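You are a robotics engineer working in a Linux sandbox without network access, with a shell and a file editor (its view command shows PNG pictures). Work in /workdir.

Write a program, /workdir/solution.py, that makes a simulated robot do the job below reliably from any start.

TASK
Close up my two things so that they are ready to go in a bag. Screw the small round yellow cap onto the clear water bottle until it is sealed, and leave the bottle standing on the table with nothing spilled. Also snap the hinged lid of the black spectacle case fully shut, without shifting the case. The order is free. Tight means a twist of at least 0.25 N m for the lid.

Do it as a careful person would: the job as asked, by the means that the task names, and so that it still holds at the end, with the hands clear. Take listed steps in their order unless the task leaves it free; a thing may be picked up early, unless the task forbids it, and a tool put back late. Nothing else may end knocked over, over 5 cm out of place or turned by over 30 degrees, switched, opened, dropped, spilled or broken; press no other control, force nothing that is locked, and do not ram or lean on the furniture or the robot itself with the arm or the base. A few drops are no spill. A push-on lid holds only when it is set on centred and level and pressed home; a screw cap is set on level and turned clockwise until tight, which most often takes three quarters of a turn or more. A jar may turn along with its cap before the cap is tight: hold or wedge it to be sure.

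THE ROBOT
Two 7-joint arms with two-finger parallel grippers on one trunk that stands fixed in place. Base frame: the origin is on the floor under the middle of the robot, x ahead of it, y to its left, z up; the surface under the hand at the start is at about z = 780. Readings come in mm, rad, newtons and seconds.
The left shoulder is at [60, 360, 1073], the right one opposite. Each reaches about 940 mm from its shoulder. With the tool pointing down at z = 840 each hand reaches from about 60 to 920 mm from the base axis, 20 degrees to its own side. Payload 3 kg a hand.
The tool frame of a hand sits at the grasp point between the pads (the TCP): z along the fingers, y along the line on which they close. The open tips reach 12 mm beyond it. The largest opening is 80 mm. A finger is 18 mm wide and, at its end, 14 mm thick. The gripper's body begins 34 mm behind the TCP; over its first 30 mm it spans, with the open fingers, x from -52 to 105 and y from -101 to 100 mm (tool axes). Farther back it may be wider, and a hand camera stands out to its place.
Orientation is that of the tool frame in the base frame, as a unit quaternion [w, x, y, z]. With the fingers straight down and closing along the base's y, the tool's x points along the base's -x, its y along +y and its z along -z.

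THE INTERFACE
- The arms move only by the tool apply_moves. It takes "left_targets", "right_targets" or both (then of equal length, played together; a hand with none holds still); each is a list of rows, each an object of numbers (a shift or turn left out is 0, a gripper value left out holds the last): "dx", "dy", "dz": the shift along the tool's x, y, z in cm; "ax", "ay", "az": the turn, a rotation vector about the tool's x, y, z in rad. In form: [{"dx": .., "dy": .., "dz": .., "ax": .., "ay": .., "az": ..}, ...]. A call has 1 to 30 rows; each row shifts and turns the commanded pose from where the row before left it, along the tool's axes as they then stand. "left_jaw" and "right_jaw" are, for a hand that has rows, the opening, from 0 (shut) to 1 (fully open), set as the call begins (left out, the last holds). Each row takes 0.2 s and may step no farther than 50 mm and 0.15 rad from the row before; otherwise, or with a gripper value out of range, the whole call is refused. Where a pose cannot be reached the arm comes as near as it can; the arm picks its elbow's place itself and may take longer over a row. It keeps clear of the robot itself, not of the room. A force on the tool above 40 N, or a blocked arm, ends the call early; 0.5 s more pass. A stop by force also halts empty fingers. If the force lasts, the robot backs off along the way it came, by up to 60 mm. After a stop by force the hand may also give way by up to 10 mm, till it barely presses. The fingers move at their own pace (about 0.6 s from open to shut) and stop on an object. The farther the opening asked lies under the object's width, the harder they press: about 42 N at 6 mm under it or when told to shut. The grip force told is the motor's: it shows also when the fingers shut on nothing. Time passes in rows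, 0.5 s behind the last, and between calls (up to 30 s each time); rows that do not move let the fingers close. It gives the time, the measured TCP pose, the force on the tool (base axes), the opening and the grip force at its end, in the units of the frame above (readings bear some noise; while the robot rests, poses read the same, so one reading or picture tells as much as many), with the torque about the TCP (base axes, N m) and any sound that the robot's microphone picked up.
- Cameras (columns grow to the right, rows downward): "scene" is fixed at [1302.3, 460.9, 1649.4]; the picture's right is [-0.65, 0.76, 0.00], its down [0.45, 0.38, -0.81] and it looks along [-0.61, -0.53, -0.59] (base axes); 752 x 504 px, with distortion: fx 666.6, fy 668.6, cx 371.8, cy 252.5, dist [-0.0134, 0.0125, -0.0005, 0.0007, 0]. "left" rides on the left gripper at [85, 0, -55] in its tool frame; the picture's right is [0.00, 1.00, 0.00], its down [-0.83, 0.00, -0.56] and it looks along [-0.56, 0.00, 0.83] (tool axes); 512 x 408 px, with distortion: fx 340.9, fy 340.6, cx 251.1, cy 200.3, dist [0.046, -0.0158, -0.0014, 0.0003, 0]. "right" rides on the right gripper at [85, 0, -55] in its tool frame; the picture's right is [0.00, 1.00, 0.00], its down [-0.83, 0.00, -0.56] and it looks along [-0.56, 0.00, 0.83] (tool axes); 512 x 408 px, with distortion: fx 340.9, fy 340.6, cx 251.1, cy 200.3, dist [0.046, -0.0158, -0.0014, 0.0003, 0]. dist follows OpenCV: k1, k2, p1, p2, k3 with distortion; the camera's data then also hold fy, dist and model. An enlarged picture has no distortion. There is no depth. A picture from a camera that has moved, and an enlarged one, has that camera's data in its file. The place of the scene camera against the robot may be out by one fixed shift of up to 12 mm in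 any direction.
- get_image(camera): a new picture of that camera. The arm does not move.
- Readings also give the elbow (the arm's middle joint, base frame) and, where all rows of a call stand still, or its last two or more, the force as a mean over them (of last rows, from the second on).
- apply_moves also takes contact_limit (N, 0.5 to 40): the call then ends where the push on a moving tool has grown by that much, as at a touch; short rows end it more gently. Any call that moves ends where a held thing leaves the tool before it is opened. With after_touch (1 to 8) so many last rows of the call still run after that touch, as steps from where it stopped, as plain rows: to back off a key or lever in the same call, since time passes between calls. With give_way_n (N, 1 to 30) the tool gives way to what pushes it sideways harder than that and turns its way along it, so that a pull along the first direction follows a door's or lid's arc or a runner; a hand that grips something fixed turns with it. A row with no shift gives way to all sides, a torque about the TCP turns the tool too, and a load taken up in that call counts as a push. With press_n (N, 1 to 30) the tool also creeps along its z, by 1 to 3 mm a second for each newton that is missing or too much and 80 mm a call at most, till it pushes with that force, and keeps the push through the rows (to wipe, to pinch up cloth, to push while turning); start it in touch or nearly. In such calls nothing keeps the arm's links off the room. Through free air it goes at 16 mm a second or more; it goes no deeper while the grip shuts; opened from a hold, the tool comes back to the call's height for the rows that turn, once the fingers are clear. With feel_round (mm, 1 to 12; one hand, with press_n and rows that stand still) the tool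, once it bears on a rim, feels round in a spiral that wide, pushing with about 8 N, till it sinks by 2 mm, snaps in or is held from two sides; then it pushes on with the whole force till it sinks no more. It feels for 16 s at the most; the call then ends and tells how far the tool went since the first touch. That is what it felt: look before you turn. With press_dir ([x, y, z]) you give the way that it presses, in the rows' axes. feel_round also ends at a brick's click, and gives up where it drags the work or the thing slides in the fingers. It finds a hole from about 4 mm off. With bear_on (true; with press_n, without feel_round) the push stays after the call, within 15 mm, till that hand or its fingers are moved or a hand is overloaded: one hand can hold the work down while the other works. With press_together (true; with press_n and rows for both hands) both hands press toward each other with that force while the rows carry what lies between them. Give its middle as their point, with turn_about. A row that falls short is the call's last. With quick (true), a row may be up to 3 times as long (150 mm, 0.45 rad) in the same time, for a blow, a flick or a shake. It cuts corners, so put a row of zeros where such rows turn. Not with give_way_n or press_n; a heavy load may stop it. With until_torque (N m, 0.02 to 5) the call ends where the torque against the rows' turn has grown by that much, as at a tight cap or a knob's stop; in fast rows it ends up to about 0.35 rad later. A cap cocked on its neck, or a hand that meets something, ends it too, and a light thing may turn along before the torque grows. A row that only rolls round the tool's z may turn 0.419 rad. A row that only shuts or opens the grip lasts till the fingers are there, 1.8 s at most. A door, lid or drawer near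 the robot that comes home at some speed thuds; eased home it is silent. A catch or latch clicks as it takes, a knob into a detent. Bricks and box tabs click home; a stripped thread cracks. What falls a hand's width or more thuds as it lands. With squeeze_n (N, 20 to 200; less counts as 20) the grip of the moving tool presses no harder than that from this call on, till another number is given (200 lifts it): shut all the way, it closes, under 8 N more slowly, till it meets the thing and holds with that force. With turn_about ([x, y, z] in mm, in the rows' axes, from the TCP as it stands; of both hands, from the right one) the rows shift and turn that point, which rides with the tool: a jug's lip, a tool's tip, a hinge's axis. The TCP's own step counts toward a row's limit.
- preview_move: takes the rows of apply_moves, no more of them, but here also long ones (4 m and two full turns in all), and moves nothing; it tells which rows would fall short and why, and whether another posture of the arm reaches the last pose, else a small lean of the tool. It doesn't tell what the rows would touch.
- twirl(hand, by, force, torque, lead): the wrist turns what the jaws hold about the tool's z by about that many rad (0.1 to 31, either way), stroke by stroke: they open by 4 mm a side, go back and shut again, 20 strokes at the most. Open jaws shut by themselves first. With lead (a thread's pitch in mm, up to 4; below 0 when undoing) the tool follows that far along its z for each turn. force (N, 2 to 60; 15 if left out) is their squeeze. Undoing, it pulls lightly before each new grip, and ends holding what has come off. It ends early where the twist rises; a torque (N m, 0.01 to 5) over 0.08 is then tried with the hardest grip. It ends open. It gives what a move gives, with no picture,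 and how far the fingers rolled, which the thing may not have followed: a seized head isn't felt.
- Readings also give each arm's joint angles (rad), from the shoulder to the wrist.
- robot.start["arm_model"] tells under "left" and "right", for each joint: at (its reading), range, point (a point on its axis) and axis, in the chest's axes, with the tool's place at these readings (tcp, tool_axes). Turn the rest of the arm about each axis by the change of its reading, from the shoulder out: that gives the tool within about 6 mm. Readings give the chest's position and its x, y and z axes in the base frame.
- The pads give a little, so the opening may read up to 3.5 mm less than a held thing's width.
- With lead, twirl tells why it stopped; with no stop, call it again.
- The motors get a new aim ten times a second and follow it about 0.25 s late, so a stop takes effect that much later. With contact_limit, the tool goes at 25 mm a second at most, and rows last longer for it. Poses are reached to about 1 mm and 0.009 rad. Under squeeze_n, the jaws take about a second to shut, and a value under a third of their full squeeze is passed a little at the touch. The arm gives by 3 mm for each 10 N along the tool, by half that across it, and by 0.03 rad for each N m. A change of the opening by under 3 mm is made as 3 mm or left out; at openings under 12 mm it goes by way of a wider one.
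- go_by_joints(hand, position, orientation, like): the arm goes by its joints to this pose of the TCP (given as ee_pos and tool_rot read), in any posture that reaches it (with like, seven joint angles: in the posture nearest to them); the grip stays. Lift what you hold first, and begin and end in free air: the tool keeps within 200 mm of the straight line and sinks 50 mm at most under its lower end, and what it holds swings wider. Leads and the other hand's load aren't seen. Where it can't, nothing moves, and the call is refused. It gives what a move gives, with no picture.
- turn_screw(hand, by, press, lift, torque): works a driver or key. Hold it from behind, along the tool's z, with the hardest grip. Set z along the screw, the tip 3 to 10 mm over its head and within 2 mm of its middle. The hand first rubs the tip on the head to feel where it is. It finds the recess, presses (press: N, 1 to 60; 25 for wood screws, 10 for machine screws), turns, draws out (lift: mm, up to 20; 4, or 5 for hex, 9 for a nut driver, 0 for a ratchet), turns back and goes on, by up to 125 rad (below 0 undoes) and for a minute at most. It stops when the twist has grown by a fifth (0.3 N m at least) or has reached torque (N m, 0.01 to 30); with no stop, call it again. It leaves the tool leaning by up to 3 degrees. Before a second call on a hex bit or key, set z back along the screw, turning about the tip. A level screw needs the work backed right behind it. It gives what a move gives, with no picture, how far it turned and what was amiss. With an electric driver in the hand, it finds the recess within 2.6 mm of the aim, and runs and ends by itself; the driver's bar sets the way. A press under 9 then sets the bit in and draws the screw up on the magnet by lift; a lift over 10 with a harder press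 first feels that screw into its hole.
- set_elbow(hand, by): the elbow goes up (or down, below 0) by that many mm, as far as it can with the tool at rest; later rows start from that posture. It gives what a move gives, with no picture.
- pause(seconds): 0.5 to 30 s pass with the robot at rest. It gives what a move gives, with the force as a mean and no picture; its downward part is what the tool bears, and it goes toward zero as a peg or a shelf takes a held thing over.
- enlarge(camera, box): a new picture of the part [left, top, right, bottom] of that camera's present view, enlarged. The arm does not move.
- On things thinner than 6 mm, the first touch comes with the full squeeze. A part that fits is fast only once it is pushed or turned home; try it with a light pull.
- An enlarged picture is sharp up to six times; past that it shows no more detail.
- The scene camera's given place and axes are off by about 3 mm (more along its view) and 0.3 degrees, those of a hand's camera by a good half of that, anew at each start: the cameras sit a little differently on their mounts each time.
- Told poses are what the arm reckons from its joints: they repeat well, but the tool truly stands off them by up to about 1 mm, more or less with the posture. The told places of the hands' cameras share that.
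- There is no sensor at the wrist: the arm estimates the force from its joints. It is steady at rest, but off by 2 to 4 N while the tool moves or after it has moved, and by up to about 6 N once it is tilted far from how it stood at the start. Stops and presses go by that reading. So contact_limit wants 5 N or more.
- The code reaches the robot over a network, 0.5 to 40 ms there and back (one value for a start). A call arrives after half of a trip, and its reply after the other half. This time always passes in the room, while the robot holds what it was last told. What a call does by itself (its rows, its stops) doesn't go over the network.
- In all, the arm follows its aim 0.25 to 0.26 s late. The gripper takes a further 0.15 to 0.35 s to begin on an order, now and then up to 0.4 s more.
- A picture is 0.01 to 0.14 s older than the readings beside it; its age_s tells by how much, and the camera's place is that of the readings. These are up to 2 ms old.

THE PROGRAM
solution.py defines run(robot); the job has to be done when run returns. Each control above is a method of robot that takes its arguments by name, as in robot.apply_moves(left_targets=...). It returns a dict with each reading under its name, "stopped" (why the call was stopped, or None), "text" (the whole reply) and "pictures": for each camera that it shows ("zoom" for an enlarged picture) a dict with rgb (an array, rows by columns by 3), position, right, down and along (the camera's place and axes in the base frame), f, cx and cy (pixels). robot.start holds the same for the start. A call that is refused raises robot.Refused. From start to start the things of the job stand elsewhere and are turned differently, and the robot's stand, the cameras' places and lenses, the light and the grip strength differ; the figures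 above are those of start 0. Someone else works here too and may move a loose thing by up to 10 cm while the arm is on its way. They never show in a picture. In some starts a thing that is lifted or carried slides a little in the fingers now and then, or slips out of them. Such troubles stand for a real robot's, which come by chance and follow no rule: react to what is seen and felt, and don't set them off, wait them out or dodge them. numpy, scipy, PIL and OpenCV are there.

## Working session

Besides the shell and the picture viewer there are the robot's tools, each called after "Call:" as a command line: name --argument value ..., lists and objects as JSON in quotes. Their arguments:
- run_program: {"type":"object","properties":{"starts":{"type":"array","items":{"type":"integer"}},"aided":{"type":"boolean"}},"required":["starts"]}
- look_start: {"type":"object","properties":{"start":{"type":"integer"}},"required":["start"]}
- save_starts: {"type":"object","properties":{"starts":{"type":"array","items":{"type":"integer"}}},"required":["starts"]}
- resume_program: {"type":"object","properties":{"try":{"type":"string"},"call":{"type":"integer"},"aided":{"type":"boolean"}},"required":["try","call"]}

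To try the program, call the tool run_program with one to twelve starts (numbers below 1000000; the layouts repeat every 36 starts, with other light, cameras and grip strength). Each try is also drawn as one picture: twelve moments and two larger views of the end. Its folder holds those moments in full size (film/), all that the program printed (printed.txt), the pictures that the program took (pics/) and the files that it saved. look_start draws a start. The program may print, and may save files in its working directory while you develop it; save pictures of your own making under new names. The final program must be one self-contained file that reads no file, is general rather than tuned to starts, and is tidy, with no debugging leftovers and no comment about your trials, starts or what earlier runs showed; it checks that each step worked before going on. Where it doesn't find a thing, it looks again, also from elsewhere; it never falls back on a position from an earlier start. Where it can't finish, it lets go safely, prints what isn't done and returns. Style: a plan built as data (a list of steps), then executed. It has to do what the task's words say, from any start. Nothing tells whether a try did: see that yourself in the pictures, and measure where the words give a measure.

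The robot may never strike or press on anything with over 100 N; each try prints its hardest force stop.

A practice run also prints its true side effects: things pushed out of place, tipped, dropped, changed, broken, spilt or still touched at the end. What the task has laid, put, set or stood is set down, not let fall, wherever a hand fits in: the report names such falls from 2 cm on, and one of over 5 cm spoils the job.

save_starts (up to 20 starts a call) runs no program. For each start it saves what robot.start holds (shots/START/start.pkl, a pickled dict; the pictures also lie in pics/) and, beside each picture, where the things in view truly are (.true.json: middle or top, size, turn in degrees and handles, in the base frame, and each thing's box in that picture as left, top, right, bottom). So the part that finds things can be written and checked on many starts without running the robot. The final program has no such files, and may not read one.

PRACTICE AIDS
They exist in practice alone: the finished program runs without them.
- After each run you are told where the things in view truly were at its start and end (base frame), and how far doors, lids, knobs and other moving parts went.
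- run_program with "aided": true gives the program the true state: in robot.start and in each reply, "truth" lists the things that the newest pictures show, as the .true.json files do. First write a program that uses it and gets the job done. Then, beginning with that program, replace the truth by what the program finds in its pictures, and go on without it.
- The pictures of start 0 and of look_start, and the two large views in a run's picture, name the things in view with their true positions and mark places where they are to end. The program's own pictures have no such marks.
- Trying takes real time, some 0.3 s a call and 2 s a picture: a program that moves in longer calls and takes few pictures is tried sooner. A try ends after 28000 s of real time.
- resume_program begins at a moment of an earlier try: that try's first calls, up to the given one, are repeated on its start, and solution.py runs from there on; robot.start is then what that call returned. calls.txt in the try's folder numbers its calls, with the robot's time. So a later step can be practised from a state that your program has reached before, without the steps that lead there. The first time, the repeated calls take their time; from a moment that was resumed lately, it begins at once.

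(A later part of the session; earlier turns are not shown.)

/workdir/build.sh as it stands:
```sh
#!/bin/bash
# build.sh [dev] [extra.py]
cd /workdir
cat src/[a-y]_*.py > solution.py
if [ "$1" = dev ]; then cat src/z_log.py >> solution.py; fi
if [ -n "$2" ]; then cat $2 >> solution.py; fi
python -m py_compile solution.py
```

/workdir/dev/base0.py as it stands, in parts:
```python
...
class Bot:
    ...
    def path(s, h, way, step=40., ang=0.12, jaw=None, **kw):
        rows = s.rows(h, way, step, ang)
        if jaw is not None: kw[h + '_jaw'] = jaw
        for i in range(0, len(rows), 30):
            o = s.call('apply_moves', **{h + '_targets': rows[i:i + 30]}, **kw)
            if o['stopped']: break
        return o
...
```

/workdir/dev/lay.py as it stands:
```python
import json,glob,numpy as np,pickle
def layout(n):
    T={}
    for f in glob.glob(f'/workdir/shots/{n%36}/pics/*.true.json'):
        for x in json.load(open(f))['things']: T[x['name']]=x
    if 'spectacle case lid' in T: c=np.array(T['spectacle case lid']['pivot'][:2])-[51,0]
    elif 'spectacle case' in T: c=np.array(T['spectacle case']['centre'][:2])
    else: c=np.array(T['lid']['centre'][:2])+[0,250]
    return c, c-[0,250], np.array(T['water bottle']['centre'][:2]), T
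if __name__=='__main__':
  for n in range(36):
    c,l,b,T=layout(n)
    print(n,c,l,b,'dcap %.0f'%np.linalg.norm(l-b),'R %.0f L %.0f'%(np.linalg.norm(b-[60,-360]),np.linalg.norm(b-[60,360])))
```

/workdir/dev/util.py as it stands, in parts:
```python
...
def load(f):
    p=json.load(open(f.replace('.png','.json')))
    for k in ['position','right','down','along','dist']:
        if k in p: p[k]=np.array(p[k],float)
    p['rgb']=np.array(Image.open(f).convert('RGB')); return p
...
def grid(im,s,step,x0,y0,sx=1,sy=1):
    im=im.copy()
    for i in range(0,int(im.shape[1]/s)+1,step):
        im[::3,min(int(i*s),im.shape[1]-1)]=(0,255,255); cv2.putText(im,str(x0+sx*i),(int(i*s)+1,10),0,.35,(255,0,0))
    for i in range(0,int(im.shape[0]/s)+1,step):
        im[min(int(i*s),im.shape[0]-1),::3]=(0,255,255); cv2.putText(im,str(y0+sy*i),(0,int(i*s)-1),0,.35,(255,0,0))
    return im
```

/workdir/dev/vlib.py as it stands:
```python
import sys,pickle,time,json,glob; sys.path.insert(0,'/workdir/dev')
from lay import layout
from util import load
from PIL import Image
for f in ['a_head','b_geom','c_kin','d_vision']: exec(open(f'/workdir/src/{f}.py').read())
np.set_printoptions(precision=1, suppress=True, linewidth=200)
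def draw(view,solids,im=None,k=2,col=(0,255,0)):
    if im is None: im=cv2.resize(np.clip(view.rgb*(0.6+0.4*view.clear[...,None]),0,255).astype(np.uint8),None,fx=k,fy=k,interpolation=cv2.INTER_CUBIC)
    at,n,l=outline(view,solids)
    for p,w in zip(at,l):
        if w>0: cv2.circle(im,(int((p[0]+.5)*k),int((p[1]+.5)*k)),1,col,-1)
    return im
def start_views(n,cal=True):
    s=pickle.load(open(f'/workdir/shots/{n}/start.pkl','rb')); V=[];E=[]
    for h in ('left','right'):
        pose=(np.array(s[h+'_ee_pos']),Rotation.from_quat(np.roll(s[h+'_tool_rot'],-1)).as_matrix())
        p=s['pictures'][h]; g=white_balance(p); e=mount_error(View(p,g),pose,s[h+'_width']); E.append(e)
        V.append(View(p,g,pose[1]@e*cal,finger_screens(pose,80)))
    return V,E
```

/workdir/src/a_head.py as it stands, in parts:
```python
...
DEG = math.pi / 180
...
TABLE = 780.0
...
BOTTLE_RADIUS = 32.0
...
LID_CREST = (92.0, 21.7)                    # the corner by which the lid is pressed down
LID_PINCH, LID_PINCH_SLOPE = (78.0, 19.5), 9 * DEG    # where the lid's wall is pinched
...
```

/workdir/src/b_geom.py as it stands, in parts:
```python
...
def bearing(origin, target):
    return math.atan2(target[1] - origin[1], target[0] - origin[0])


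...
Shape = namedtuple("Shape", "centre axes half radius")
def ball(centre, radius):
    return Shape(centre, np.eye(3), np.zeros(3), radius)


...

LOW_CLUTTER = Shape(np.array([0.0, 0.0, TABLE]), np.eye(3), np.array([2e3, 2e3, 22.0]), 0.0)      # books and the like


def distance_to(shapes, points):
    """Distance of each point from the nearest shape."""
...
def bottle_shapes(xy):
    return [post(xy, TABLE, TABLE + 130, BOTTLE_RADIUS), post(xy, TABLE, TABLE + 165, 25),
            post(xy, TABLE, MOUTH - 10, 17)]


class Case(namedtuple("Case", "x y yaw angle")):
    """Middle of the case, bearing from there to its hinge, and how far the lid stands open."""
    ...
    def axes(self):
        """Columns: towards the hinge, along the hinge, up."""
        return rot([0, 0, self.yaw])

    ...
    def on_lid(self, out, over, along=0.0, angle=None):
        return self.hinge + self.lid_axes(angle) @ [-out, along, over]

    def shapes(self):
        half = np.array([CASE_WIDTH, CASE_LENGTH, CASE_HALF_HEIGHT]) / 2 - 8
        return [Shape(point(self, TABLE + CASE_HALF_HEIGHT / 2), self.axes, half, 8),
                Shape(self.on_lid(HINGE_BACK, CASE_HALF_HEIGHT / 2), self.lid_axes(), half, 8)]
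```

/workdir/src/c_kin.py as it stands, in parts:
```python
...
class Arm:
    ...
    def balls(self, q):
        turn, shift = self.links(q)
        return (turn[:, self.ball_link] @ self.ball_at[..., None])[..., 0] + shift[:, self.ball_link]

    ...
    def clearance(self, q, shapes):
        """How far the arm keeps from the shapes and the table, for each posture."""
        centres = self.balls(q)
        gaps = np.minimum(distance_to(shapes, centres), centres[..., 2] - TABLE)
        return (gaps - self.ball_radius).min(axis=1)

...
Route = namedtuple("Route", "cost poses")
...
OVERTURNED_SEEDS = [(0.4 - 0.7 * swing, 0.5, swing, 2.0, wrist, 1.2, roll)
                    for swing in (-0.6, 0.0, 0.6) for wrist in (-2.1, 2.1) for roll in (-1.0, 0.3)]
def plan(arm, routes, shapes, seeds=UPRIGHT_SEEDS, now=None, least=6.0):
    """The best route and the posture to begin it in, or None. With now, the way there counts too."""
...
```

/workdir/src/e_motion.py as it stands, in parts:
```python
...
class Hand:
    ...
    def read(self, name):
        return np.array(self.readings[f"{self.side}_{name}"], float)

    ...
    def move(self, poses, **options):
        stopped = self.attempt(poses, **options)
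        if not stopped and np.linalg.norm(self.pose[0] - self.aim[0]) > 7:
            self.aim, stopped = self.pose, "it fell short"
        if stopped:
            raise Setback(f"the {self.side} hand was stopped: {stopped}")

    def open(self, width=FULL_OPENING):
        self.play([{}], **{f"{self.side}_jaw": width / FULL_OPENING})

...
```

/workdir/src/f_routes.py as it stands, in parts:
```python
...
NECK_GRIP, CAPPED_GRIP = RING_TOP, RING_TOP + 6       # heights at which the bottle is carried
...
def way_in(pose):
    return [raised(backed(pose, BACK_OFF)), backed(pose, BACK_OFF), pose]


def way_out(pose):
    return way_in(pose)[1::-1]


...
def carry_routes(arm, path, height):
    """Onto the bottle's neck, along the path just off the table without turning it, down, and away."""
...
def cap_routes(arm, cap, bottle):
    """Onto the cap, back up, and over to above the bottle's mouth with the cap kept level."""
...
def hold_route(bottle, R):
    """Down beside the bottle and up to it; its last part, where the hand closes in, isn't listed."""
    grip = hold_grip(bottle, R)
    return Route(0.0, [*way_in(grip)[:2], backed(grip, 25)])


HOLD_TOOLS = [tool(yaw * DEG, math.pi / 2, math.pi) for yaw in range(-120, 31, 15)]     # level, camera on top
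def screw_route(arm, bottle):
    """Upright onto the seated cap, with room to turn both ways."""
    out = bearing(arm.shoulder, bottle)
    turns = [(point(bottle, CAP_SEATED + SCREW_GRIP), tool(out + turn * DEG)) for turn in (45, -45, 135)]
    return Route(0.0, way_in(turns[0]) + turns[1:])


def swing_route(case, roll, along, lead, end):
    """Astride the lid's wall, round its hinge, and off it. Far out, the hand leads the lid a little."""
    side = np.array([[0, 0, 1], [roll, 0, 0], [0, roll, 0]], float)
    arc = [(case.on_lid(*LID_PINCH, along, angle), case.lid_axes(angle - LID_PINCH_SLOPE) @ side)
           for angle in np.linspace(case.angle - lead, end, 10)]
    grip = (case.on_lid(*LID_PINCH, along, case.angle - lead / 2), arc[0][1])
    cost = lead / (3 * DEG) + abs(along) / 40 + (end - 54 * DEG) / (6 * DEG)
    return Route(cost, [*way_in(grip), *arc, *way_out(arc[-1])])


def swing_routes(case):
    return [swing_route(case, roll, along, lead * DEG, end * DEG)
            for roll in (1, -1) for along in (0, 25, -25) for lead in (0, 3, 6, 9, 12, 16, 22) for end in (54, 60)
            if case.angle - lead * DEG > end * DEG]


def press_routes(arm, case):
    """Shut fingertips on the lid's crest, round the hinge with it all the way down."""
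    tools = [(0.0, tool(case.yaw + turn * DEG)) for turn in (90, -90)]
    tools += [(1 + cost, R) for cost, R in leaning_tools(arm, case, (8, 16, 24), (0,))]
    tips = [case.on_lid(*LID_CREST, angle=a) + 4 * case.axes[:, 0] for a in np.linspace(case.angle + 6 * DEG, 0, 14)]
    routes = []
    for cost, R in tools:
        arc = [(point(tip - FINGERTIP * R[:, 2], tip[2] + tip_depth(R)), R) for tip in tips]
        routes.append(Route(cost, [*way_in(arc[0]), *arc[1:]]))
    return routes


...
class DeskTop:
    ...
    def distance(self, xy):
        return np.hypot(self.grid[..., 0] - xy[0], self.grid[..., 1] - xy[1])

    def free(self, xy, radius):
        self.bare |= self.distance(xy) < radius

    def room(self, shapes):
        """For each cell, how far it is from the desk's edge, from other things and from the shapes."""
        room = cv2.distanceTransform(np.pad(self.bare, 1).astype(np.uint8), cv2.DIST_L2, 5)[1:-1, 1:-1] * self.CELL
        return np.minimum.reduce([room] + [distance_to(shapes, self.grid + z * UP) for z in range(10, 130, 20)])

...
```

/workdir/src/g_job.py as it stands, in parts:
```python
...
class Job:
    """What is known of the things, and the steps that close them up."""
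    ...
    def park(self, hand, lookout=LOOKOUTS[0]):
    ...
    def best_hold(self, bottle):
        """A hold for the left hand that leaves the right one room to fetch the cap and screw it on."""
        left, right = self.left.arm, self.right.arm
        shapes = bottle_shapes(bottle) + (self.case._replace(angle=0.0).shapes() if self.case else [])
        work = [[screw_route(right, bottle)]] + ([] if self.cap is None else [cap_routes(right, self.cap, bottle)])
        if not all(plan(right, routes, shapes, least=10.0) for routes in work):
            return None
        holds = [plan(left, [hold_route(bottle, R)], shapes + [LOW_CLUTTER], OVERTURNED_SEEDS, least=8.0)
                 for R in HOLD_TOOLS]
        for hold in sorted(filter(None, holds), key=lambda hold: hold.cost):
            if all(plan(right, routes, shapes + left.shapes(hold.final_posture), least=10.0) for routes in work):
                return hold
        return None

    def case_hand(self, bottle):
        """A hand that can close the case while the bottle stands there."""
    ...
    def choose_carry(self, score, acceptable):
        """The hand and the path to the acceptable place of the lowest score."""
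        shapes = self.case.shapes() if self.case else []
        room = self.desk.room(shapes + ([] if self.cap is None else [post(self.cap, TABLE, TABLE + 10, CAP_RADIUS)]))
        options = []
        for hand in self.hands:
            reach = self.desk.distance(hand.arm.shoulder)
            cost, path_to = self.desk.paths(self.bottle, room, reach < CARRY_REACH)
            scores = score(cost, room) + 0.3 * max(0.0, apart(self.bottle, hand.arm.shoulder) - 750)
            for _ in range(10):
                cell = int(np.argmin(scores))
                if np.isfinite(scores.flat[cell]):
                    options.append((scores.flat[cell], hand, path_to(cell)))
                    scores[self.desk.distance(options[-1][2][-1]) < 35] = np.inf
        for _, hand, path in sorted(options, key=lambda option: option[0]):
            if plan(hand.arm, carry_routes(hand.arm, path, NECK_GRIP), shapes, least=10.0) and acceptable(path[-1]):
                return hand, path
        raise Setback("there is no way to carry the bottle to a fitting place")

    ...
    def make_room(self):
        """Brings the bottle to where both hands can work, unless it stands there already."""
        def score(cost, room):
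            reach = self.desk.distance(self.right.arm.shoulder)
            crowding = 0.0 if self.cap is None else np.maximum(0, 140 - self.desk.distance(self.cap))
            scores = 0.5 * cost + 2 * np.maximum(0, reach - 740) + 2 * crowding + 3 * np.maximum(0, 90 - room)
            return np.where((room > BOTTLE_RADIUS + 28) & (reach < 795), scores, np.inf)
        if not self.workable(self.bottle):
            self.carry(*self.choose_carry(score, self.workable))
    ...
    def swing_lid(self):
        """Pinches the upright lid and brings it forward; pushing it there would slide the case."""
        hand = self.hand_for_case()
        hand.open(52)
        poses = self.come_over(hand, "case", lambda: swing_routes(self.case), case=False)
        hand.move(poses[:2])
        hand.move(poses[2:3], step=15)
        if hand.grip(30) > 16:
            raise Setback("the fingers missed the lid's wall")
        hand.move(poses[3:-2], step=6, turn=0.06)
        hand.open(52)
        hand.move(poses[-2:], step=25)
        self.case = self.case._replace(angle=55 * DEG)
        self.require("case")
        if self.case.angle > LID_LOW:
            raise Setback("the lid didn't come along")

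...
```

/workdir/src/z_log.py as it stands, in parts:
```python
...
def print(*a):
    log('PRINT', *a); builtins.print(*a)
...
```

Call:
run_program --starts '[16,17]' --aided true

```text
start 16: the program ran to its end; ended at 72 s after 98 calls; force stops 0; side effects: none; picture: runs/017_start16/film.png
truly, at the start (base frame, mm): water bottle middle [621.0, 82.0, 886.0], turned -86.0 degrees; spectacle case lid middle [765.0, 223.0, 848.0], turned to 100.0 degrees (shut 0.0, open 100.0); lid middle [690.0, -27.0, 786.0], turned -90.0 degrees
truly, at the end (base frame, mm): water bottle middle [621.0, 82.0, 886.0], turned -86.0 degrees; spectacle case lid middle [692.0, 221.0, 817.0], turned to -0.0 degrees (shut 0.0, open 100.0)
truly, parts that move: spectacle case lid turns from 0 (shut) to 100 (open) degrees: 100 at the start, -0 to 100 on the way, -0 at the end; poetry book cover turns from 0 (shut) to 180 (open) degrees: -0 at the start, -0 to -0 on the way, -0 at the end; left table drawer slides from 0 (shut) to 330 (open) mm: 0 at the start, 0 to 0 on the way, 0 at the end; middle table drawer slides from 0 (shut) to 330 (open) mm: 0 at the start, 0 to 0 on the way, 0 at the end
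Could not make room to work: there is no way to carry the bottle to a fitting place.
Could not make room to work: there is no way to carry the bottle to a fitting place.
Could not make room to work: there is no way to carry the bottle to a fitting place.
Could not make room to work: there is no way to carry the bottle to a fitting place.
Could not make room to work: there is no way to carry the bottle to a fitting place.
Could not bring the lid forward: the case is not to be seen.
Could not hold the bottle: the hands have no room at the bottle.
Could not hold the bottle: the hands have no room at the bottle.
Could not hold the bottle: the hands have no room at the bottle.
Could not hold the bottle: the hands have no room at the bottle.
Could not hold the bottle: the hands have no room at the bottle.
Could not hold the bottle: the hands have no room at the bottle.
Could not check the result: the bottle is not sealed.
Could not check the result: the bottle is not sealed.
Not done: the bottle is not sealed.

start 17: the program ran to its end; ended at 65 s after 92 calls; force stops 0; side effects: none; picture: runs/017_start17/film.png
truly, at the start (base frame, mm): water bottle middle [943.0, 171.0, 886.0], turned -48.0 degrees; spectacle case lid middle [865.0, 220.0, 848.0], turned to 100.0 degrees (shut 0.0, open 100.0)
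truly, at the end (base frame, mm): water bottle middle [943.0, 171.0, 886.0], turned -48.0 degrees; spectacle case lid middle [803.0, 218.0, 817.0], turned to -0.0 degrees (shut 0.0, open 100.0)
truly, parts that move: spectacle case lid turns from 0 (shut) to 100 (open) degrees: 100 at the start, -0 to 100 on the way, -0 at the end; poetry book cover turns from 0 (shut) to 180 (open) degrees: -0 at the start, -0 to -0 on the way, -0 at the end; left table drawer slides from 0 (shut) to 330 (open) mm: 0 at the start, 0 to 0 on the way, 0 at the end; middle table drawer slides from 0 (shut) to 330 (open) mm: 0 at the start, 0 to 0 on the way, 0 at the end
Could not make room to work: there is no way to carry the bottle to a fitting place.
Could not make room to work: there is no way to carry the bottle to a fitting place.
Could not make room to work: there is no way to carry the bottle to a fitting place.
Could not make room to work: there is no way to carry the bottle to a fitting place.
Could not make room to work: there is no way to carry the bottle to a fitting place.
Could not hold the bottle: the hands have no room at the bottle.
Could not hold the bottle: the hands have no room at the bottle.
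Could not hold the bottle: the hands have no room at the bottle.
Could not hold the bottle: the hands have no room at the bottle.
Could not hold the bottle: the hands have no room at the bottle.
Could not hold the bottle: the hands have no room at the bottle.
Could not check the result: the bottle is not sealed.
Could not check the result: the bottle is not sealed.
Not done: the bottle is not sealed.
```

```bash
cd /workdir && grep -v truth runs/017_start16/log.txt | cut -c1-250 | sed -n '1,8p;30,75p'; echo; grep -n -A28 "STEP bring" runs/017_start17/log.txt | cut -c1-260
```

```text
STEP find the things
     1.4 l go_by_joints {} tcp [ 449.7  274.3 1300.7] w 80.1 F [0.9 0.6 0.5] q [0.23, -0.57, -0.02, 2.08, 0.04, 1.46, -0.3]
     3.9 r go_by_joints {} tcp [ 449.9 -275.  1300.2] w 80.1 F [ 1.6 -0.4  0.8] q [0.23, -0.57, -0.03, 2.08, 0.04, 1.46, -0.3]
  LOOK ('bottle', 'case', 'cap') missing [] case [689.3 222.5   0.1 100.5] bottle [622.8  80.6] capz None cap [688.7 -25.6] cpu 1.4
  cpu 1.4
STEP make room to work
  cpu 0.3
PRINT Could not make room to work: there is no way to carry the bottle to a fitting place.
STEP make room to work
  cpu 0.3
PRINT Could not make room to work: there is no way to carry the bottle to a fitting place.
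STEP find the things
  LOOK ('bottle', 'case', 'cap') missing [] case [689.3 222.5   0.2 100.4] bottle [622.8  80.6] capz None cap [688.7 -25.5] cpu 1.5
  cpu 1.5
STEP bring the lid forward
    16.4 l apply_moves {'left_targets': 1, 'left_jaw': 0.65} tcp [ 450.   274.7 1300. ] w 51.9 F [ 0.9  0.8 -0.3] q [0.22, -0.57, -0.02, 2.08, 0.04, 1.46, -0.3]
    19.9 l go_by_joints {} tcp [ 775.8  222.4 1067.9] w 51.9 F [0.7 0.8 0.7] q [-0.28, 0.76, 0.77, 1.13, -0.5, 1.45, -1.16]
  LOOK ('case', 'bottle', 'case') missing [] case [688.8 223.3  -0.  101. ] bottle [618.9  80. ] capz None cap [688.7 -25.5] cpu 0.4
    22.0 l apply_moves {'left_targets': 5} tcp [775.  222.8 929.6] w 51.9 F [ 0.2 -0.1 -0.1] q [-0.31, 0.87, 0.72, 1.33, -0.56, 1.18, -1.11]
    23.3 l apply_moves {'left_targets': 4} tcp [773.2 223.7 874. ] w 51.9 F [-1.   0.8 -0.2] q [-0.3, 0.93, 0.68, 1.36, -0.59, 1.09, -1.09]
    25.8 l apply_moves {'left_targets': 1, 'left_jaw': 0.0, 'squeeze_n': 30} tcp [773.4 223.7 874.2] w 6.2 F [-0.9  0.7  0.2] q [-0.3, 0.93, 0.68, 1.36, -0.59, 1.09, -1.09]
    30.2 l apply_moves {'left_targets': 19} tcp [709.9 223.5 875.4] w 6.2 F [1.  1.6 0.9] q [-0.09, 0.56, 0.24, 1.91, -2.15, 0.2, 0.59]
    31.3 l apply_moves {'left_targets': 1, 'left_jaw': 0.65} tcp [709.  223.1 875.6] w 52.4 F [1.1 1.6 0.9] q [-0.09, 0.55, 0.24, 1.92, -2.14, 0.2, 0.57]
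    33.8 l apply_moves {'left_targets': 10} tcp [ 669.9  223.9 1067.9] w 52.4 F [0.8 1.5 0.4] q [-0.1, 0.06, 0.23, 2.24, -1.06, 0.12, -0.43]
  LOOK ('case',) missing ['case'] case [688.8 223.3  -0.   55. ] bottle [618.9  80. ] capz None cap [688.7 -25.5] cpu 0.1
  cpu 1.5
PRINT Could not bring the lid forward: the case is not to be seen.
    35.1 l apply_moves {'left_targets': 1, 'left_jaw': 0.9675} tcp [ 670.   223.7 1068.1] w 77.2 F [0.6 1.6 0.6] q [-0.1, 0.06, 0.23, 2.24, -1.07, 0.12, -0.42]
STEP find the things
    37.7 l go_by_joints {} tcp [ 450.   274.6 1299.7] w 77.2 F [-0.1  0.4 -0.2] q [0.11, -0.57, 0.05, 2.08, 0.09, 1.46, -0.34]
  LOOK ('bottle', 'case', 'cap') missing [] case [687.8 221.9   0.2  54.3] bottle [623.   80.6] capz None cap [688.6 -26.1] cpu 1.4
  cpu 1.4
STEP snap the lid shut
    42.2 l apply_moves {'left_targets': 1, 'left_jaw': 0.0} tcp [ 449.6  274.9 1300.1] w 0.0 F [ 0.   0.6 -0.5] q [0.11, -0.57, 0.05, 2.08, 0.09, 1.46, -0.35]
    44.6 l go_by_joints {} tcp [ 715.9  222.1 1068.2] w 0.0 F [-0.7  0.  -0.1] q [0.15, 0.38, 0.07, 1.56, -0.03, 1.2, -1.34]
  LOOK ('case', 'bottle', 'case') missing [] case [688.2 222.8   0.1  54.4] bottle [620.   80.3] capz None cap [688.6 -26.1] cpu 0.4
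    47.0 l apply_moves {'left_targets': 7} tcp [716.1 222.5 904. ] w 0.0 F [0.  1.8 0.4] q [0.14, 0.56, 0.07, 1.72, -0.06, 0.87, -1.32]
    50.2 l apply_moves {'left_targets': 13} tcp [650.5 222.6 835.3] w 0.0 F [-0.3  0.6 -1. ] q [0.18, 0.52, 0.05, 2.0, -0.05, 0.62, -1.3] heard: click
    51.9 l apply_moves {'left_targets': 6, 'press_n': 8, 'press_dir': [-1.1185366841444557e-19, 8.282657449953484e-20, 1.0]} tcp [651.6 222.4 834.9] w 0.0 F [-2.2  0.4  7.1] q [0.18, 0.52, 0.05, 2.0, -0.05, 0.62, -1.3]
    54.0 l apply_moves {'left_targets': 8} tcp [ 650.6  223.2 1064.5] w 0.0 F [ 0.3  0.4 -1.1] q [0.15, 0.18, 0.08, 1.85, -0.02, 1.11, -1.32]
    55.6 l apply_moves {'left_targets': 1, 'left_jaw': 1.0} tcp [ 650.5  223.3 1064.3] w 80.1 F [0.3 0.6 0. ] q [0.15, 0.18, 0.08, 1.85, -0.02, 1.11, -1.32]
    57.7 l go_by_joints {} tcp [ 449.7  274.5 1300.3] w 80.1 F [ 2.   0.6 -0.4] q [0.22, -0.57, -0.02, 2.09, 0.04, 1.45, -0.3]
  LOOK ('case',) missing [] case [691.6 222.    0.6   1.5] bottle [620.   80.3] capz None cap [688.6 -26.1] cpu 0.1
  cpu 0.7
STEP hold the bottle
  cpu 0.2
PRINT Could not hold the bottle: the hands have no room at the bottle.
STEP find the things
  LOOK ('bottle', 'case', 'cap') missing [] case [ 691.6  222.9 -179.1    0.3] bottle [622.9  80.5] capz None cap [688.8 -25.9] cpu 1.4
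  cpu 1.4
STEP hold the bottle
  cpu 0.2
PRINT Could not hold the bottle: the hands have no room at the bottle.
STEP find the things

48:STEP bring the lid forward
49-    13.2 l apply_moves {'left_targets': 1, 'left_jaw': 0.65} tcp [ 449.9  275.  1299.9] w 52.0 F [-2.2  0.3  1.1] q [0.22, -0.57, -0.02, 2.08, 0.04, 1.46, -0.3]
50-    16.9 l go_by_joints {} tcp [ 853.2  243.2 1067.8] w 52.0 F [-3.   0.6 -0.5] q [0.25, 0.81, -0.19, 0.92, 0.12, 1.23, 1.67]
51-     truth l B [[943.0, 171.0, 886.0], -48.0, 0] cap [[790.0, -30.0, 786.0], -90.0, 0] case [[790.0, 220.0, 790.0], -90.0, 0] L [[865.0, 220.0, 848.0], 100.0]
52-     truth r B [[943.0, 171.0, 886.0], -48.0, 0] cap [[790.0, -30.0, 786.0], -90.0, 0] case [[790.0, 220.0, 790.0], -90.0, 0] L [[865.0, 220.0, 848.0], 100.0]
53-  LOOK ('case', 'bottle', 'case') missing [] case [788.6 219.5   0.  100.8] bottle [942.6 170.9] capz None cap [789.6 -30.2] cpu 0.4
54-    19.0 l apply_moves {'left_targets': 5} tcp [856.4 245.2 931.4] w 52.0 F [-1.6  1.2 -0.9] q [0.26, 0.9, -0.18, 1.11, 0.13, 0.96, 1.66]
55-    20.3 l apply_moves {'left_targets': 4} tcp [866.7 245.3 877.2] w 52.0 F [-1.7 -0.3  1.6] q [0.24, 1.03, -0.17, 1.02, 0.14, 0.92, 1.66]
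56-    22.6 l apply_moves {'left_targets': 1, 'left_jaw': 0.0, 'squeeze_n': 30} tcp [866.3 245.1 879.8] w 6.1 F [-0.3  0.3  4.3] q [0.24, 1.02, -0.17, 1.03, 0.14, 0.92, 1.66]
57-    27.1 l apply_moves {'left_targets': 20} tcp [809.7 246.2 876. ] w 5.8 F [-2.7 -1.2  0.7] q [0.4, 0.78, -0.24, 1.82, 0.18, -0.21, 1.68]
58-    28.6 l apply_moves {'left_targets': 1, 'left_jaw': 0.65} tcp [809.8 245.  876.4] w 51.7 F [-2.  -1.2  0.7] q [0.4, 0.78, -0.24, 1.82, 0.18, -0.21, 1.68]
59-    31.1 l apply_moves {'left_targets': 10} tcp [ 770.7  245.1 1068.5] w 51.7 F [-2.5 -0.5 -1. ] q [0.74, 0.36, -0.59, 2.0, 0.18, 0.07, 1.65]
60-     truth l B [[943.0, 171.0, 886.0], -48.0, 0] cap [[790.0, -30.0, 786.0], -90.0, 0] case [[798.0, 219.0, 790.0], -90.0, 0] L [[828.0, 219.0, 850.0], 49.0]
61-     truth r B [[943.0, 171.0, 886.0], -48.0, 0] cap [[790.0, -30.0, 786.0], -90.0, 0] case [[798.0, 219.0, 790.0], -90.0, 0] L [[828.0, 219.0, 850.0], 49.0]
62-  LOOK ('case',) missing [] case [798.1 219.6  -1.2  48.2] bottle [942.6 170.9] capz None cap [789.6 -30.2] cpu 0.1
63-  cpu 1.1
64-STEP snap the lid shut
65-    33.6 l apply_moves {'left_targets': 1, 'left_jaw': 0.0} tcp [ 770.6  245.  1068.7] w 0.0 F [-2.6 -0.7 -0.5] q [0.74, 0.36, -0.59, 2.0, 0.18, 0.07, 1.66]
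66-    36.7 l go_by_joints {} tcp [ 817.   219.2 1067.9] w 0.0 F [-1.5 -1.   1.3] q [0.25, 0.86, -0.15, 0.78, 0.12, 1.51, -0.04]
67-     truth l B [[943.0, 171.0, 886.0], -48.0, 0] cap [[790.0, -30.0, 786.0], -90.0, 0] case [[798.0, 219.0, 790.0], -90.0, 0] L [[828.0, 219.0, 850.0], 49.0]
68-     truth r B [[943.0, 171.0, 886.0], -48.0, 0] cap [[790.0, -30.0, 786.0], -90.0, 0] case [[798.0, 219.0, 790.0], -90.0, 0] L [[828.0, 219.0, 850.0], 49.0]
69-  LOOK ('case', 'bottle', 'case') missing [] case [797.1 218.8  -0.6  49.4] bottle [943.6 172.6] capz None cap [789.6 -30.2] cpu 0.3
70-    39.1 l apply_moves {'left_targets': 7} tcp [817.2 218.6 901.2] w 0.0 F [-1.2  1.5 -0.9] q [0.27, 0.92, -0.13, 1.1, 0.12, 1.13, -0.06]
71-    42.3 l apply_moves {'left_targets': 13} tcp [759.6 219.6 835.1] w 0.0 F [-1.3  0.5  0.5] q [0.3, 0.8, -0.13, 1.5, 0.12, 0.85, -0.06] heard: click
72-    44.0 l apply_moves {'left_targets': 6, 'press_n': 8, 'press_dir': [-1.8442333784489957e-19, -1.10178359617165e-19, 1.0000000000000004]} tcp [760.5 219.4 834.6] w 0.0 F [-3.   1.   8.2] q [0.3, 0.8, -0.13, 1.5, 0.12, 0.85, -0.06]
73-    46.1 l apply_moves {'left_targets': 8} tcp [ 760.4  219.  1062.9] w 0.0 F [-0.9  1.2 -1.5] q [0.3, 0.55, -0.14, 1.31, 0.08, 1.29, -0.03]
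74-    47.4 l apply_moves {'left_targets': 1, 'left_jaw': 1.0} tcp [ 760.4  219.  1063.6] w 80.1 F [-2.   0.8 -1.1] q [0.3, 0.55, -0.14, 1.31, 0.08, 1.29, -0.03]
75-    49.9 l go_by_joints {} tcp [ 449.8  274.9 1300. ] w 80.1 F [-0.5 -0.3  0.1] q [0.23, -0.57, -0.03, 2.08, 0.04, 1.46, -0.3]
76-     truth l B [[943.0, 171.0, 886.0], -48.0, 0] L [[803.0, 218.0, 817.0], -0.0]
```

```bash
cd /workdir && cat > dev/jlib.py <<'E'
exec(open('/workdir/dev/vlib.py').read())
for f in ['e_motion','f_routes','g_job']: exec(open(f'/workdir/src/{f}.py').read())
class Fake:
    def __init__(s,n): s.start=pickle.load(open(f'/workdir/shots/{n}/start.pkl','rb'))
def fakejob(n):
    j=Job(Fake(n)); c,cap,b,T=layout(n)
    j.case=Case(c[0],c[1],0,100*DEG); j.cap=cap; j.bottle=b
    for h in j.hands: h.readings[h.side+'_joint angles']=[0.23, -0.57, -0.02, 2.08, 0.04, 1.46, -0.3]
    g=j.desk.grid; j.desk.bare[:]=(g[...,0]>max(c[0]-150,480))&~((g[...,0]>c[0]+135)&(g[...,1]<c[1]-290))
    j.desk.free(b,44)
    return j
E
cat > /tmp/h.py <<'E'
exec(open('/workdir/dev/jlib.py').read())
j=fakejob(16); L,R=j.left.arm,j.right.arm
for b in ([621,82],[700,-100],[740,-250],[760,0]):
  b=np.array(b,float)
  sh=bottle_shapes(b)+j.case._replace(angle=0).shapes()
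  print(b,[bool(plan(R,r,sh,least=10)) for r in ([screw_route(R,b)],cap_routes(R,j.cap,b))])
  for nm,s,l in (('none',[],-50),('tab',[],6),('b',sh,6),('clut',sh+[LOW_CLUTTER],6)):
    print('  ',nm,[int(bool(plan(L,[hold_route(b,Rr)],s,OVERTURNED_SEEDS,least=l))) for Rr in HOLD_TOOLS])
E
python /tmp/h.py
```

```text
[621.  82.] [True, True]
   none [1, 1, 1, 1, 1, 1, 0, 0, 1, 1, 1]
   tab [1, 1, 1, 1, 1, 1, 0, 0, 1, 1, 1]
   b [0, 0, 1, 1, 1, 1, 0, 0, 1, 1, 1]
   clut [0, 0, 0, 0, 0, 0, 0, 0, 0, 0, 0]
[ 700. -100.] [False, False]
   none [0, 1, 1, 1, 1, 0, 0, 1, 1, 1, 1]
   tab [0, 1, 1, 1, 1, 0, 0, 1, 1, 1, 1]
   b [0, 1, 0, 1, 1, 0, 0, 1, 1, 1, 1]
   clut [0, 0, 0, 0, 0, 0, 0, 0, 0, 0, 0]
[ 740. -250.] [True, True]
   none [0, 0, 0, 1, 1, 0, 1, 1, 1, 0, 0]
   tab [0, 0, 0, 1, 1, 0, 1, 1, 1, 0, 0]
   b [0, 0, 0, 1, 1, 0, 1, 1, 1, 0, 0]
   clut [0, 0, 0, 0, 0, 0, 0, 0, 0, 0, 0]
[760.   0.] [False, True]
   none [0, 1, 1, 1, 1, 1, 0, 1, 1, 1, 1]
   tab [0, 1, 1, 1, 1, 1, 0, 1, 1, 1, 1]
   b [0, 0, 0, 0, 0, 1, 0, 1, 1, 1, 1]
   clut [0, 0, 0, 0, 0, 0, 0, 0, 0, 0, 0]
```

```bash
cd /workdir && cat > /tmp/h.py <<'E'
exec(open('/workdir/dev/jlib.py').read())
np.set_printoptions(precision=2)
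j=fakejob(16); L,R=j.left.arm,j.right.arm
print(R.low,R.high)
for b in ([700,-100],[760,0],[740,-50]):
  b=np.array(b,float)
  sh=bottle_shapes(b)+j.case._replace(angle=0).shapes()
  r=screw_route(R,b)
  for k in range(1,6):
    p=plan(R,[Route(0,r.poses[:k])],sh,least=-50)
    print(k,p and (p.final_posture,R.clearance(p.final_posture[None],sh)))
b=np.array([700,-50.])
for Rr in HOLD_TOOLS:
    p=plan(L,[hold_route(b,Rr)],[],OVERTURNED_SEEDS,least=6)
    if p:
        B=L.balls(p.final_posture[None])[0]; z=B[:,2]-L.ball_radius-TABLE; i=np.argsort(z)[:2]
        print(round(bearing([0,0],Rr[:,2])/DEG),p.final_posture,[(int(k),B[k].round(),z[k].round()) for k in i])
E
python /tmp/h.py
```

```text
[-2.86 -1.73 -2.86  0.1  -2.86 -0.58 -3.65] [2.86 1.73 2.86 3.04 2.86 3.12 2.08]
1 (array([ 0.36,  0.45,  0.04,  1.45, -0.02,  1.24, -0.78]), array([97.]))
2 (array([ 0.36,  0.46,  0.04,  1.47, -0.02,  1.21, -0.78]), array([84.2]))
3 (array([ 0.36,  0.5 ,  0.03,  1.55, -0.02,  1.09, -0.77]), array([29.2]))
4 (array([ 0.55,  0.51, -0.2 ,  1.55,  0.11,  1.1 ,  0.72]), array([29.2]))
5 None
1 None
2 None
3 None
4 None
5 None
1 (array([ 0.4 ,  0.7 ,  0.05,  1.05, -0.03,  1.39, -0.77]), array([97.]))
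2 (array([ 0.39,  0.7 ,  0.05,  1.08, -0.03,  1.36, -0.77]), array([84.2]))
3 (array([ 0.39,  0.72,  0.05,  1.19, -0.04,  1.23, -0.77]), array([29.2]))
4 (array([ 0.56,  0.73, -0.2 ,  1.19,  0.14,  1.24,  0.72]), array([29.2]))
5 None
-105 [0.25 1.12 0.01 1.19 1.56 1.58 0.83] [(15, array([693., 109., 843.]), np.float64(27.0)), (26, array([720.,  25., 839.]), np.float64(39.0))]
-90 [ 0.3   0.94 -0.01  1.51  1.8   1.4   0.66] [(15, array([652., 102., 843.]), np.float64(27.0)), (26, array([700.,  28., 839.]), np.float64(39.0))]
-75 [ 0.35  0.83 -0.    1.72  2.09  1.25  0.51] [(15, array([614.,  84., 843.]), np.float64(27.0)), (26, array([680.,  25., 839.]), np.float64(39.0))]
-60 [0.39 0.75 0.02 1.86 2.43 1.14 0.33] [(15, array([582.,  58., 843.]), np.float64(27.0)), (27, array([649.,  38., 839.]), np.float64(39.0))]
-45 [ 0.03  0.79  0.49  1.9   2.68  0.97 -0.1 ] [(15, array([559.,  24., 843.]), np.float64(27.0)), (27, array([628.,  22., 839.]), np.float64(39.0))]
-15 [ 1.11  0.8  -0.47  1.88 -2.54  0.96 -0.  ] [(15, array([541., -57., 843.]), np.float64(27.0)), (27, array([601., -24., 839.]), np.float64(39.0))]
0 [ 0.7   0.77  0.05  1.82 -2.33  1.2  -0.41] [(15, array([548., -98., 843.]), np.float64(27.0)), (27, array([598., -50., 839.]), np.float64(39.0))]
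15 [ 0.74  0.86  0.09  1.66 -2.03  1.34 -0.58] [(15, array([ 566., -136.,  843.]), np.float64(27.0)), (26, array([625., -70., 839.]), np.float64(39.0))]
30 [ 0.79  1.    0.11  1.42 -1.78  1.51 -0.73] [(15, array([ 592., -168.,  843.]), np.float64(27.0)), (26, array([632., -89., 839.]), np.float64(39.0))]
```

```bash
cd /workdir && python - <<'E'
def sub(p,*pairs):
    s=open(p).read()
    for a,b in pairs:
        assert a in s,(p,a)
        s=s.replace(a,b)
    open(p,'w').write(s)
sub('src/b_geom.py',('''LOW_CLUTTER = Shape(np.array([0.0, 0.0, TABLE]), np.eye(3), np.array([2e3, 2e3, 22.0]), 0.0)      # books and the like


''',''))
sub('src/f_routes.py',("for turn in (45, -45, 135)]","for turn in (45, -45, 45, 135)]"),
('''    grip = (case.on_lid(*LID_PINCH, along, case.angle - lead / 2), arc[0][1])
''',''),("[*way_in(grip), *arc, *way_out(arc[-1])]","[*way_in(arc[0]), *arc[1:], *way_out(arc[-1])]"),
('''    tips = [case.on_lid(*LID_CREST, angle=a) + 4 * case.axes[:, 0] for a in np.linspace(case.angle + 6 * DEG, 0, 14)]
''','''    tips = [case.on_lid(*LID_CREST, angle=angle) + (2 + 4.5 * angle) * case.axes[:, 0]
            for angle in np.linspace(case.angle + 6 * DEG, 0, 14)]
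'''),
('''    def room(self''','''    def clutter(self, xy):
        """Low shapes on what lies on the desk near this place."""
        covered = np.maximum.accumulate(self.bare, axis=0) & ~self.bare & (self.distance(xy) < 240)
        return [ball(place, 26) for place in self.grid[::7, ::7][covered[::7, ::7]]]

    def room(self'''))
sub('src/g_job.py',("shapes + [LOW_CLUTTER], OVERTURNED_SEEDS, least=8.0)\n                 for R in HOLD_TOOLS]","shapes + clutter, OVERTURNED_SEEDS, least=8.0) for R in HOLD_TOOLS]"),
("        holds = [plan(left","        clutter = self.desk.clutter(bottle)\n        holds = [plan(left"),
('''        hand.open(52)
        poses''','''        hand.open(74)
        poses'''),
('''        hand.move(poses[-2:], step=25)
''','''        hand.move(poses[-2:], step=25)
        self.park(hand)
'''))
E
cat > dev/sub.py <<'E'
def sub(p,*pairs):
    s=open(p).read()
    for a,b in pairs:
        assert a in s,(p,a)
        s=s.replace(a,b)
    open(p,'w').write(s)
E
cat > /tmp/h.py <<'E'
exec(open('/workdir/dev/jlib.py').read())
for n in range(36):
    j=fakejob(n); t=time.time(); out=[]
    def carry(hand,path):
        p=plan(hand.arm,carry_routes(hand.arm,path,NECK_GRIP),j.case.shapes(),least=10)
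        out.append('carry %s %s->%s tilt %.0f'%(hand.side,path[0],path[-1],math.acos(-p.route.poses[0][1][2,2])/DEG)); j.bottle=path[-1]
    j.carry=carry
    try:
        j.make_room(); h=j.best_hold(j.bottle); ch=j.case_hand(j.bottle)
        p=plan(ch.arm,swing_routes(j.case),bottle_shapes(j.bottle))
        c=plan(j.right.arm,cap_routes(j.right.arm,j.cap,j.bottle),bottle_shapes(j.bottle)+j.left.arm.shapes(h.final_posture))
        out.append('hold %.0f cost %.1f | case %s lead %.0f | captilt %.0f'%(bearing([0,0],h.route.poses[0][1][:,2])/DEG,h.cost,ch.side,math.acos(-p.route.poses[0][1][2,2])/DEG+1,math.acos(min(1,-c.route.poses[0][1][2,2]))/DEG))
    except Setback as e: out.append(str(e))
    print(n,*out,'%.1fs'%(time.time()-t),flush=True)
E
python /tmp/h.py
```

```text
0 carry right [ 740. -298.]->[ 664. -344.] tilt 0 hold -15 cost 1.4 | case left lead 3 | captilt 0 4.5s
1 carry right [865. -58.]->[ 780. -192.] tilt 20 hold 0 cost 1.2 | case left lead 9 | captilt 6 2.5s
2 there is no way to carry the bottle to a fitting place 0.1s
3 carry left [811. 118.]->[720. -28.] tilt 10 hold -105 cost 1.2 | case left lead 2 | captilt 0 3.3s
4 carry right [874.  -7.]->[ 680. -340.] tilt 38 hold -30 cost 1.2 | case left lead 9 | captilt 0 4.2s
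5 carry left [872. 143.]->[736. -84.] tilt 20 hold 15 cost 1.2 | case left lead 2 | captilt 0 3.0s
6 carry right [856. -35.]->[ 740. -192.] tilt 20 hold 0 cost 1.2 | case left lead 2 | captilt 0 4.2s
7 carry left [790. 130.]->[ 732. -116.] tilt 20 hold 15 cost 1.2 | case left lead 9 | captilt 12 3.1s
8 carry left [942. 115.]->[ 764. -132.] tilt 46 hold 15 cost 1.2 | case left lead 2 | captilt 0 3.0s
9 hold 0 cost 1.2 | case left lead 2 | captilt 0 2.1s
10 carry right [ 649. -143.]->[ 680. -276.] tilt 0 hold -15 cost 1.2 | case left lead 6 | captilt 0 2.6s
11 hold -45 cost 2.7 | case left lead 2 | captilt 20 2.9s
12 there is no way to carry the bottle to a fitting place 4.6s
13 carry left [905.   9.]->[ 780. -192.] tilt 46 hold 0 cost 1.2 | case left lead 9 | captilt 6 2.4s
14 carry left [848. 118.]->[ 664. -236.] tilt 20 hold -15 cost 1.2 | case left lead 2 | captilt 0 5.8s
15 carry right [839. -18.]->[ 664. -288.] tilt 20 hold -15 cost 1.2 | case left lead 2 | captilt 0 7.9s
16 hold 0 cost 1.2 | case left lead 2 | captilt 0 2.2s
17 carry left [943. 171.]->[ 776. -172.] tilt 46 hold 0 cost 1.2 | case left lead 9 | captilt 6 2.6s
18 carry right [ 776. -205.]->[ 744. -220.] tilt 0 hold 0 cost 1.2 | case left lead 3 | captilt 0 4.4s
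19 carry left [885. 117.]->[ 664. -300.] tilt 38 hold -15 cost 1.2 | case left lead 2 | captilt 0 5.5s
20 carry left [626.  56.]->[632. -64.] tilt 0 hold 0 cost 1.2 | case left lead 2 | captilt 0 3.0s
21 hold 0 cost 1.2 | case left lead 3 | captilt 0 2.3s
22 carry left [795.  17.]->[ 736. -136.] tilt 20 hold 15 cost 1.2 | case left lead 2 | captilt 0 2.8s
23 hold 0 cost 1.2 | case left lead 12 | captilt 36 1.9s
24 carry left [749.  25.]->[688. -40.] tilt 0 hold 15 cost 1.2 | case left lead 2 | captilt 6 5.5s
25 carry right [775. -43.]->[736. -76.] tilt 10 hold 15 cost 1.2 | case left lead 2 | captilt 0 3.2s
26 carry left [811. 105.]->[ 700. -232.] tilt 30 hold 15 cost 2.5 | case left lead 2 | captilt 0 5.1s
27 carry right [848. -52.]->[ 752. -184.] tilt 20 hold 15 cost 1.4 | case left lead 2 | captilt 0 3.4s
28 hold 0 cost 1.2 | case left lead 9 | captilt 0 1.9s
29 carry right [865. -19.]->[736. -60.] tilt 30 hold -105 cost 1.2 | case left lead 2 | captilt 0 3.4s
30 carry right [813. -21.]->[728.  -4.] tilt 20 hold -105 cost 1.2 | case left lead 2 | captilt 0 3.5s
31 carry right [ 841. -160.]->[ 744. -208.] tilt 10 hold 0 cost 1.2 | case left lead 3 | captilt 0 4.1s
32 carry left [880. -14.]->[ 608. -108.] tilt 38 hold 0 cost 1.2 | case left lead 3 | captilt 0 10.4s
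33 carry left [600.   6.]->[ 632. -156.] tilt 0 hold 0 cost 1.2 | case left lead 2 | captilt 0 3.1s
34 carry left [632.  37.]->[ 680. -128.] tilt 10 hold 0 cost 1.2 | case left lead 2 | captilt 0 2.9s
35 carry right [843. -95.]->[ 764. -132.] tilt 20 hold 15 cost 1.2 | case left lead 2 | captilt 0 3.2s
```

```bash
cd /workdir && cat > /tmp/h2.py <<'E'
exec(open('/workdir/dev/jlib.py').read())
j=fakejob(12)
for c in ([740,7],[740,34],[790,200],[830,200],[800,0],[840,100],[890,220]):
  case=Case(*c,0,100*DEG)
  for h in j.hands:
    p=plan(h.arm,swing_routes(case),[],least=10); q=plan(h.arm,press_routes(h.arm,case._replace(angle=60*DEG)),[],least=10)
    print(c,h.side,p and (round(p.cost,1),round(math.acos(-p.route.poses[0][1][2,2])/DEG+1)),q and (round(q.cost,1),round(math.acos(min(1,-q.route.poses[0][1][2,2]))/DEG)))
j=fakejob(12)
for b in ([744,-120],[680,-340],[660,-130],[700,-400],[650,-360]):
    b=np.array(b,float); print(b,bool(j.best_hold(b)),bool(j.case_hand(b)))
E
python /tmp/h2.py
```

```text
[740, 7] left (np.float64(4.6), 12) (np.float64(1.8), 8)
[740, 7] right (np.float64(4.6), 12) (np.float64(1.8), 8)
[740, 34] left (np.float64(3.6), 9) (np.float64(1.9), 8)
[740, 34] right (np.float64(6.0), 16) (np.float64(2.4), 16)
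[790, 200] left (np.float64(3.8), 9) (np.float64(1.8), 8)
[790, 200] right None None
[830, 200] left (np.float64(6.0), 16) (np.float64(2.4), 16)
[830, 200] right None None
[800, 0] left (np.float64(8.0), 22) (np.float64(2.9), 24)
[800, 0] right (np.float64(8.0), 22) (np.float64(2.9), 24)
[840, 100] left (np.float64(8.0), 22) (np.float64(2.9), 24)
[840, 100] right None None
[890, 220] left None (np.float64(2.9), 24)
[890, 220] right None None
[ 744. -120.] True True
[ 680. -340.] False True
[ 660. -130.] True True
[ 700. -400.] False True
[ 650. -360.] True True
```

```bash
cd /workdir && python - <<'E'
exec(open('dev/sub.py').read())
sub('src/f_routes.py',("    cost = lead /","    grip = (case.on_lid(*LID_PINCH, along, case.angle - min(lead, 18 * DEG)), arc[0][1])\n    cost = lead /"),
("[*way_in(arc[0]), *arc[1:], *way_out(arc[-1])]","[*way_in(grip), *arc[1:], *way_out(arc[-1])]"),("(0, 3, 6, 9, 12, 16, 22)","(0, 3, 6, 9, 12, 16, 22, 30)"),
("(8, 16, 24), (0,)","(8, 16, 24, 32), (0,)"))
sub('src/g_job.py',('''            reach = self.desk.distance(self.right.arm.shoulder)
            crowding = 0.0 if self.cap is None else np.maximum(0, 140 - self.desk.distance(self.cap))
            scores = 0.5 * cost + 2 * np.maximum(0, reach - 740) + 2 * crowding + 3 * np.maximum(0, 90 - room)
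            return np.where((room > BOTTLE_RADIUS + 28) & (reach < 795), scores, np.inf)
''','''            left, right = (self.desk.distance(hand.arm.shoulder) for hand in self.hands)
            wants = [left - 860, right - 745, 85 - room] + ([] if self.cap is None else [130 - self.desk.distance(self.cap)])
            scores = 0.7 * cost + 2 * np.maximum(0, wants).sum(axis=0)
            return np.where((room > BOTTLE_RADIUS + 28) & (left < 915) & (right < 785), scores, np.inf)
'''),("for _ in range(10):","for _ in range(16):"))
sub('dev/jlib.py',("(g[...,1]<c[1]-290)","(g[...,1]<-200)"))
E
python /tmp/h.py; ./build.sh dev
```

```text
0 carry right [ 740. -298.]->[ 624. -300.] tilt 0 hold -15 cost 1.2 | case left lead 3 | captilt 0 3.2s
1 carry right [865. -58.]->[ 736. -168.] tilt 20 hold 0 cost 1.2 | case left lead 9 | captilt 6 2.4s
2 carry right [905. -88.]->[ 768. -128.] tilt 30 hold 15 cost 1.2 | case left lead 2 | captilt 0 3.2s
3 carry left [811. 118.]->[720. -16.] tilt 10 hold -105 cost 1.2 | case left lead 2 | captilt 0 3.4s
4 carry right [874.  -7.]->[ 664. -116.] tilt 38 hold 0 cost 1.2 | case left lead 9 | captilt 0 3.2s
5 carry left [872. 143.]->[744. -68.] tilt 20 hold 30 cost 1.2 | case left lead 2 | captilt 0 3.2s
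6 carry right [856. -35.]->[ 728. -180.] tilt 20 hold 15 cost 1.2 | case left lead 2 | captilt 0 2.7s
7 carry left [790. 130.]->[ 728. -104.] tilt 10 hold 15 cost 1.2 | case left lead 9 | captilt 12 3.1s
8 carry left [942. 115.]->[ 764. -120.] tilt 46 hold 15 cost 1.2 | case left lead 2 | captilt 0 3.1s
9 hold 0 cost 1.2 | case left lead 2 | captilt 0 2.2s
10 carry right [ 649. -143.]->[660. -44.] tilt 0 hold -60 cost 1.2 | case left lead 6 | captilt 0 2.4s
11 hold -45 cost 2.7 | case left lead 2 | captilt 20 3.1s
12 carry right [ 810. -200.]->[ 664. -144.] tilt 0 hold 0 cost 1.2 | case left lead 12 | captilt 0 2.8s
13 carry left [905.   9.]->[ 736. -172.] tilt 46 hold 0 cost 1.2 | case left lead 9 | captilt 6 2.5s
14 carry left [848. 118.]->[612.   4.] tilt 20 hold 0 cost 1.2 | case left lead 2 | captilt 0 3.7s
15 carry right [839. -18.]->[612. -48.] tilt 20 hold 0 cost 1.2 | case left lead 2 | captilt 0 8.6s
16 hold 0 cost 1.2 | case left lead 2 | captilt 0 2.3s
17 carry left [943. 171.]->[ 748. -156.] tilt 46 hold 0 cost 1.2 | case left lead 9 | captilt 6 2.5s
18 carry right [ 776. -205.]->[ 720. -192.] tilt 0 hold 0 cost 1.2 | case left lead 3 | captilt 0 3.5s
19 carry left [885. 117.]->[612. -60.] tilt 30 hold 0 cost 1.2 | case left lead 2 | captilt 0 5.6s
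20 carry left [626.  56.]->[656. -64.] tilt 0 hold 0 cost 1.2 | case left lead 2 | captilt 0 6.0s
21 hold 0 cost 1.2 | case left lead 3 | captilt 0 2.4s
22 carry left [795.  17.]->[ 728. -128.] tilt 20 hold 15 cost 1.2 | case left lead 2 | captilt 0 5.6s
23 hold 0 cost 1.2 | case left lead 12 | captilt 36 2.0s
24 carry left [749.  25.]->[688. -28.] tilt 0 hold 30 cost 1.2 | case left lead 2 | captilt 6 5.7s
25 carry right [775. -43.]->[744. -64.] tilt 10 hold 30 cost 1.2 | case left lead 2 | captilt 0 3.3s
26 carry left [811. 105.]->[752. -16.] tilt 10 hold -105 cost 2.4 | case left lead 2 | captilt 0 4.2s
27 carry right [848. -52.]->[ 732. -176.] tilt 20 hold 15 cost 1.2 | case left lead 2 | captilt 0 2.9s
28 hold 0 cost 1.2 | case left lead 9 | captilt 0 2.1s
29 carry right [865. -19.]->[748. -76.] tilt 30 hold -75 cost 1.2 | case left lead 2 | captilt 0 3.5s
30 carry right [813. -21.]->[740. -56.] tilt 20 hold -105 cost 1.2 | case left lead 2 | captilt 6 3.2s
31 carry right [ 841. -160.]->[ 716. -196.] tilt 10 hold 0 cost 1.2 | case left lead 3 | captilt 0 2.8s
32 carry right [880. -14.]->[ 612. -116.] tilt 30 hold 0 cost 1.2 | case left lead 3 | captilt 0 7.0s
33 carry left [600.   6.]->[612.  76.] tilt 0 hold 0 cost 1.2 | case left lead 2 | captilt 0 2.9s
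34 carry left [632.  37.]->[652.  92.] tilt 0 hold 15 cost 1.2 | case left lead 2 | captilt 0 2.7s
35 carry right [843. -95.]->[ 768. -128.] tilt 20 hold 15 cost 1.2 | case left lead 2 | captilt 6 3.1s
```

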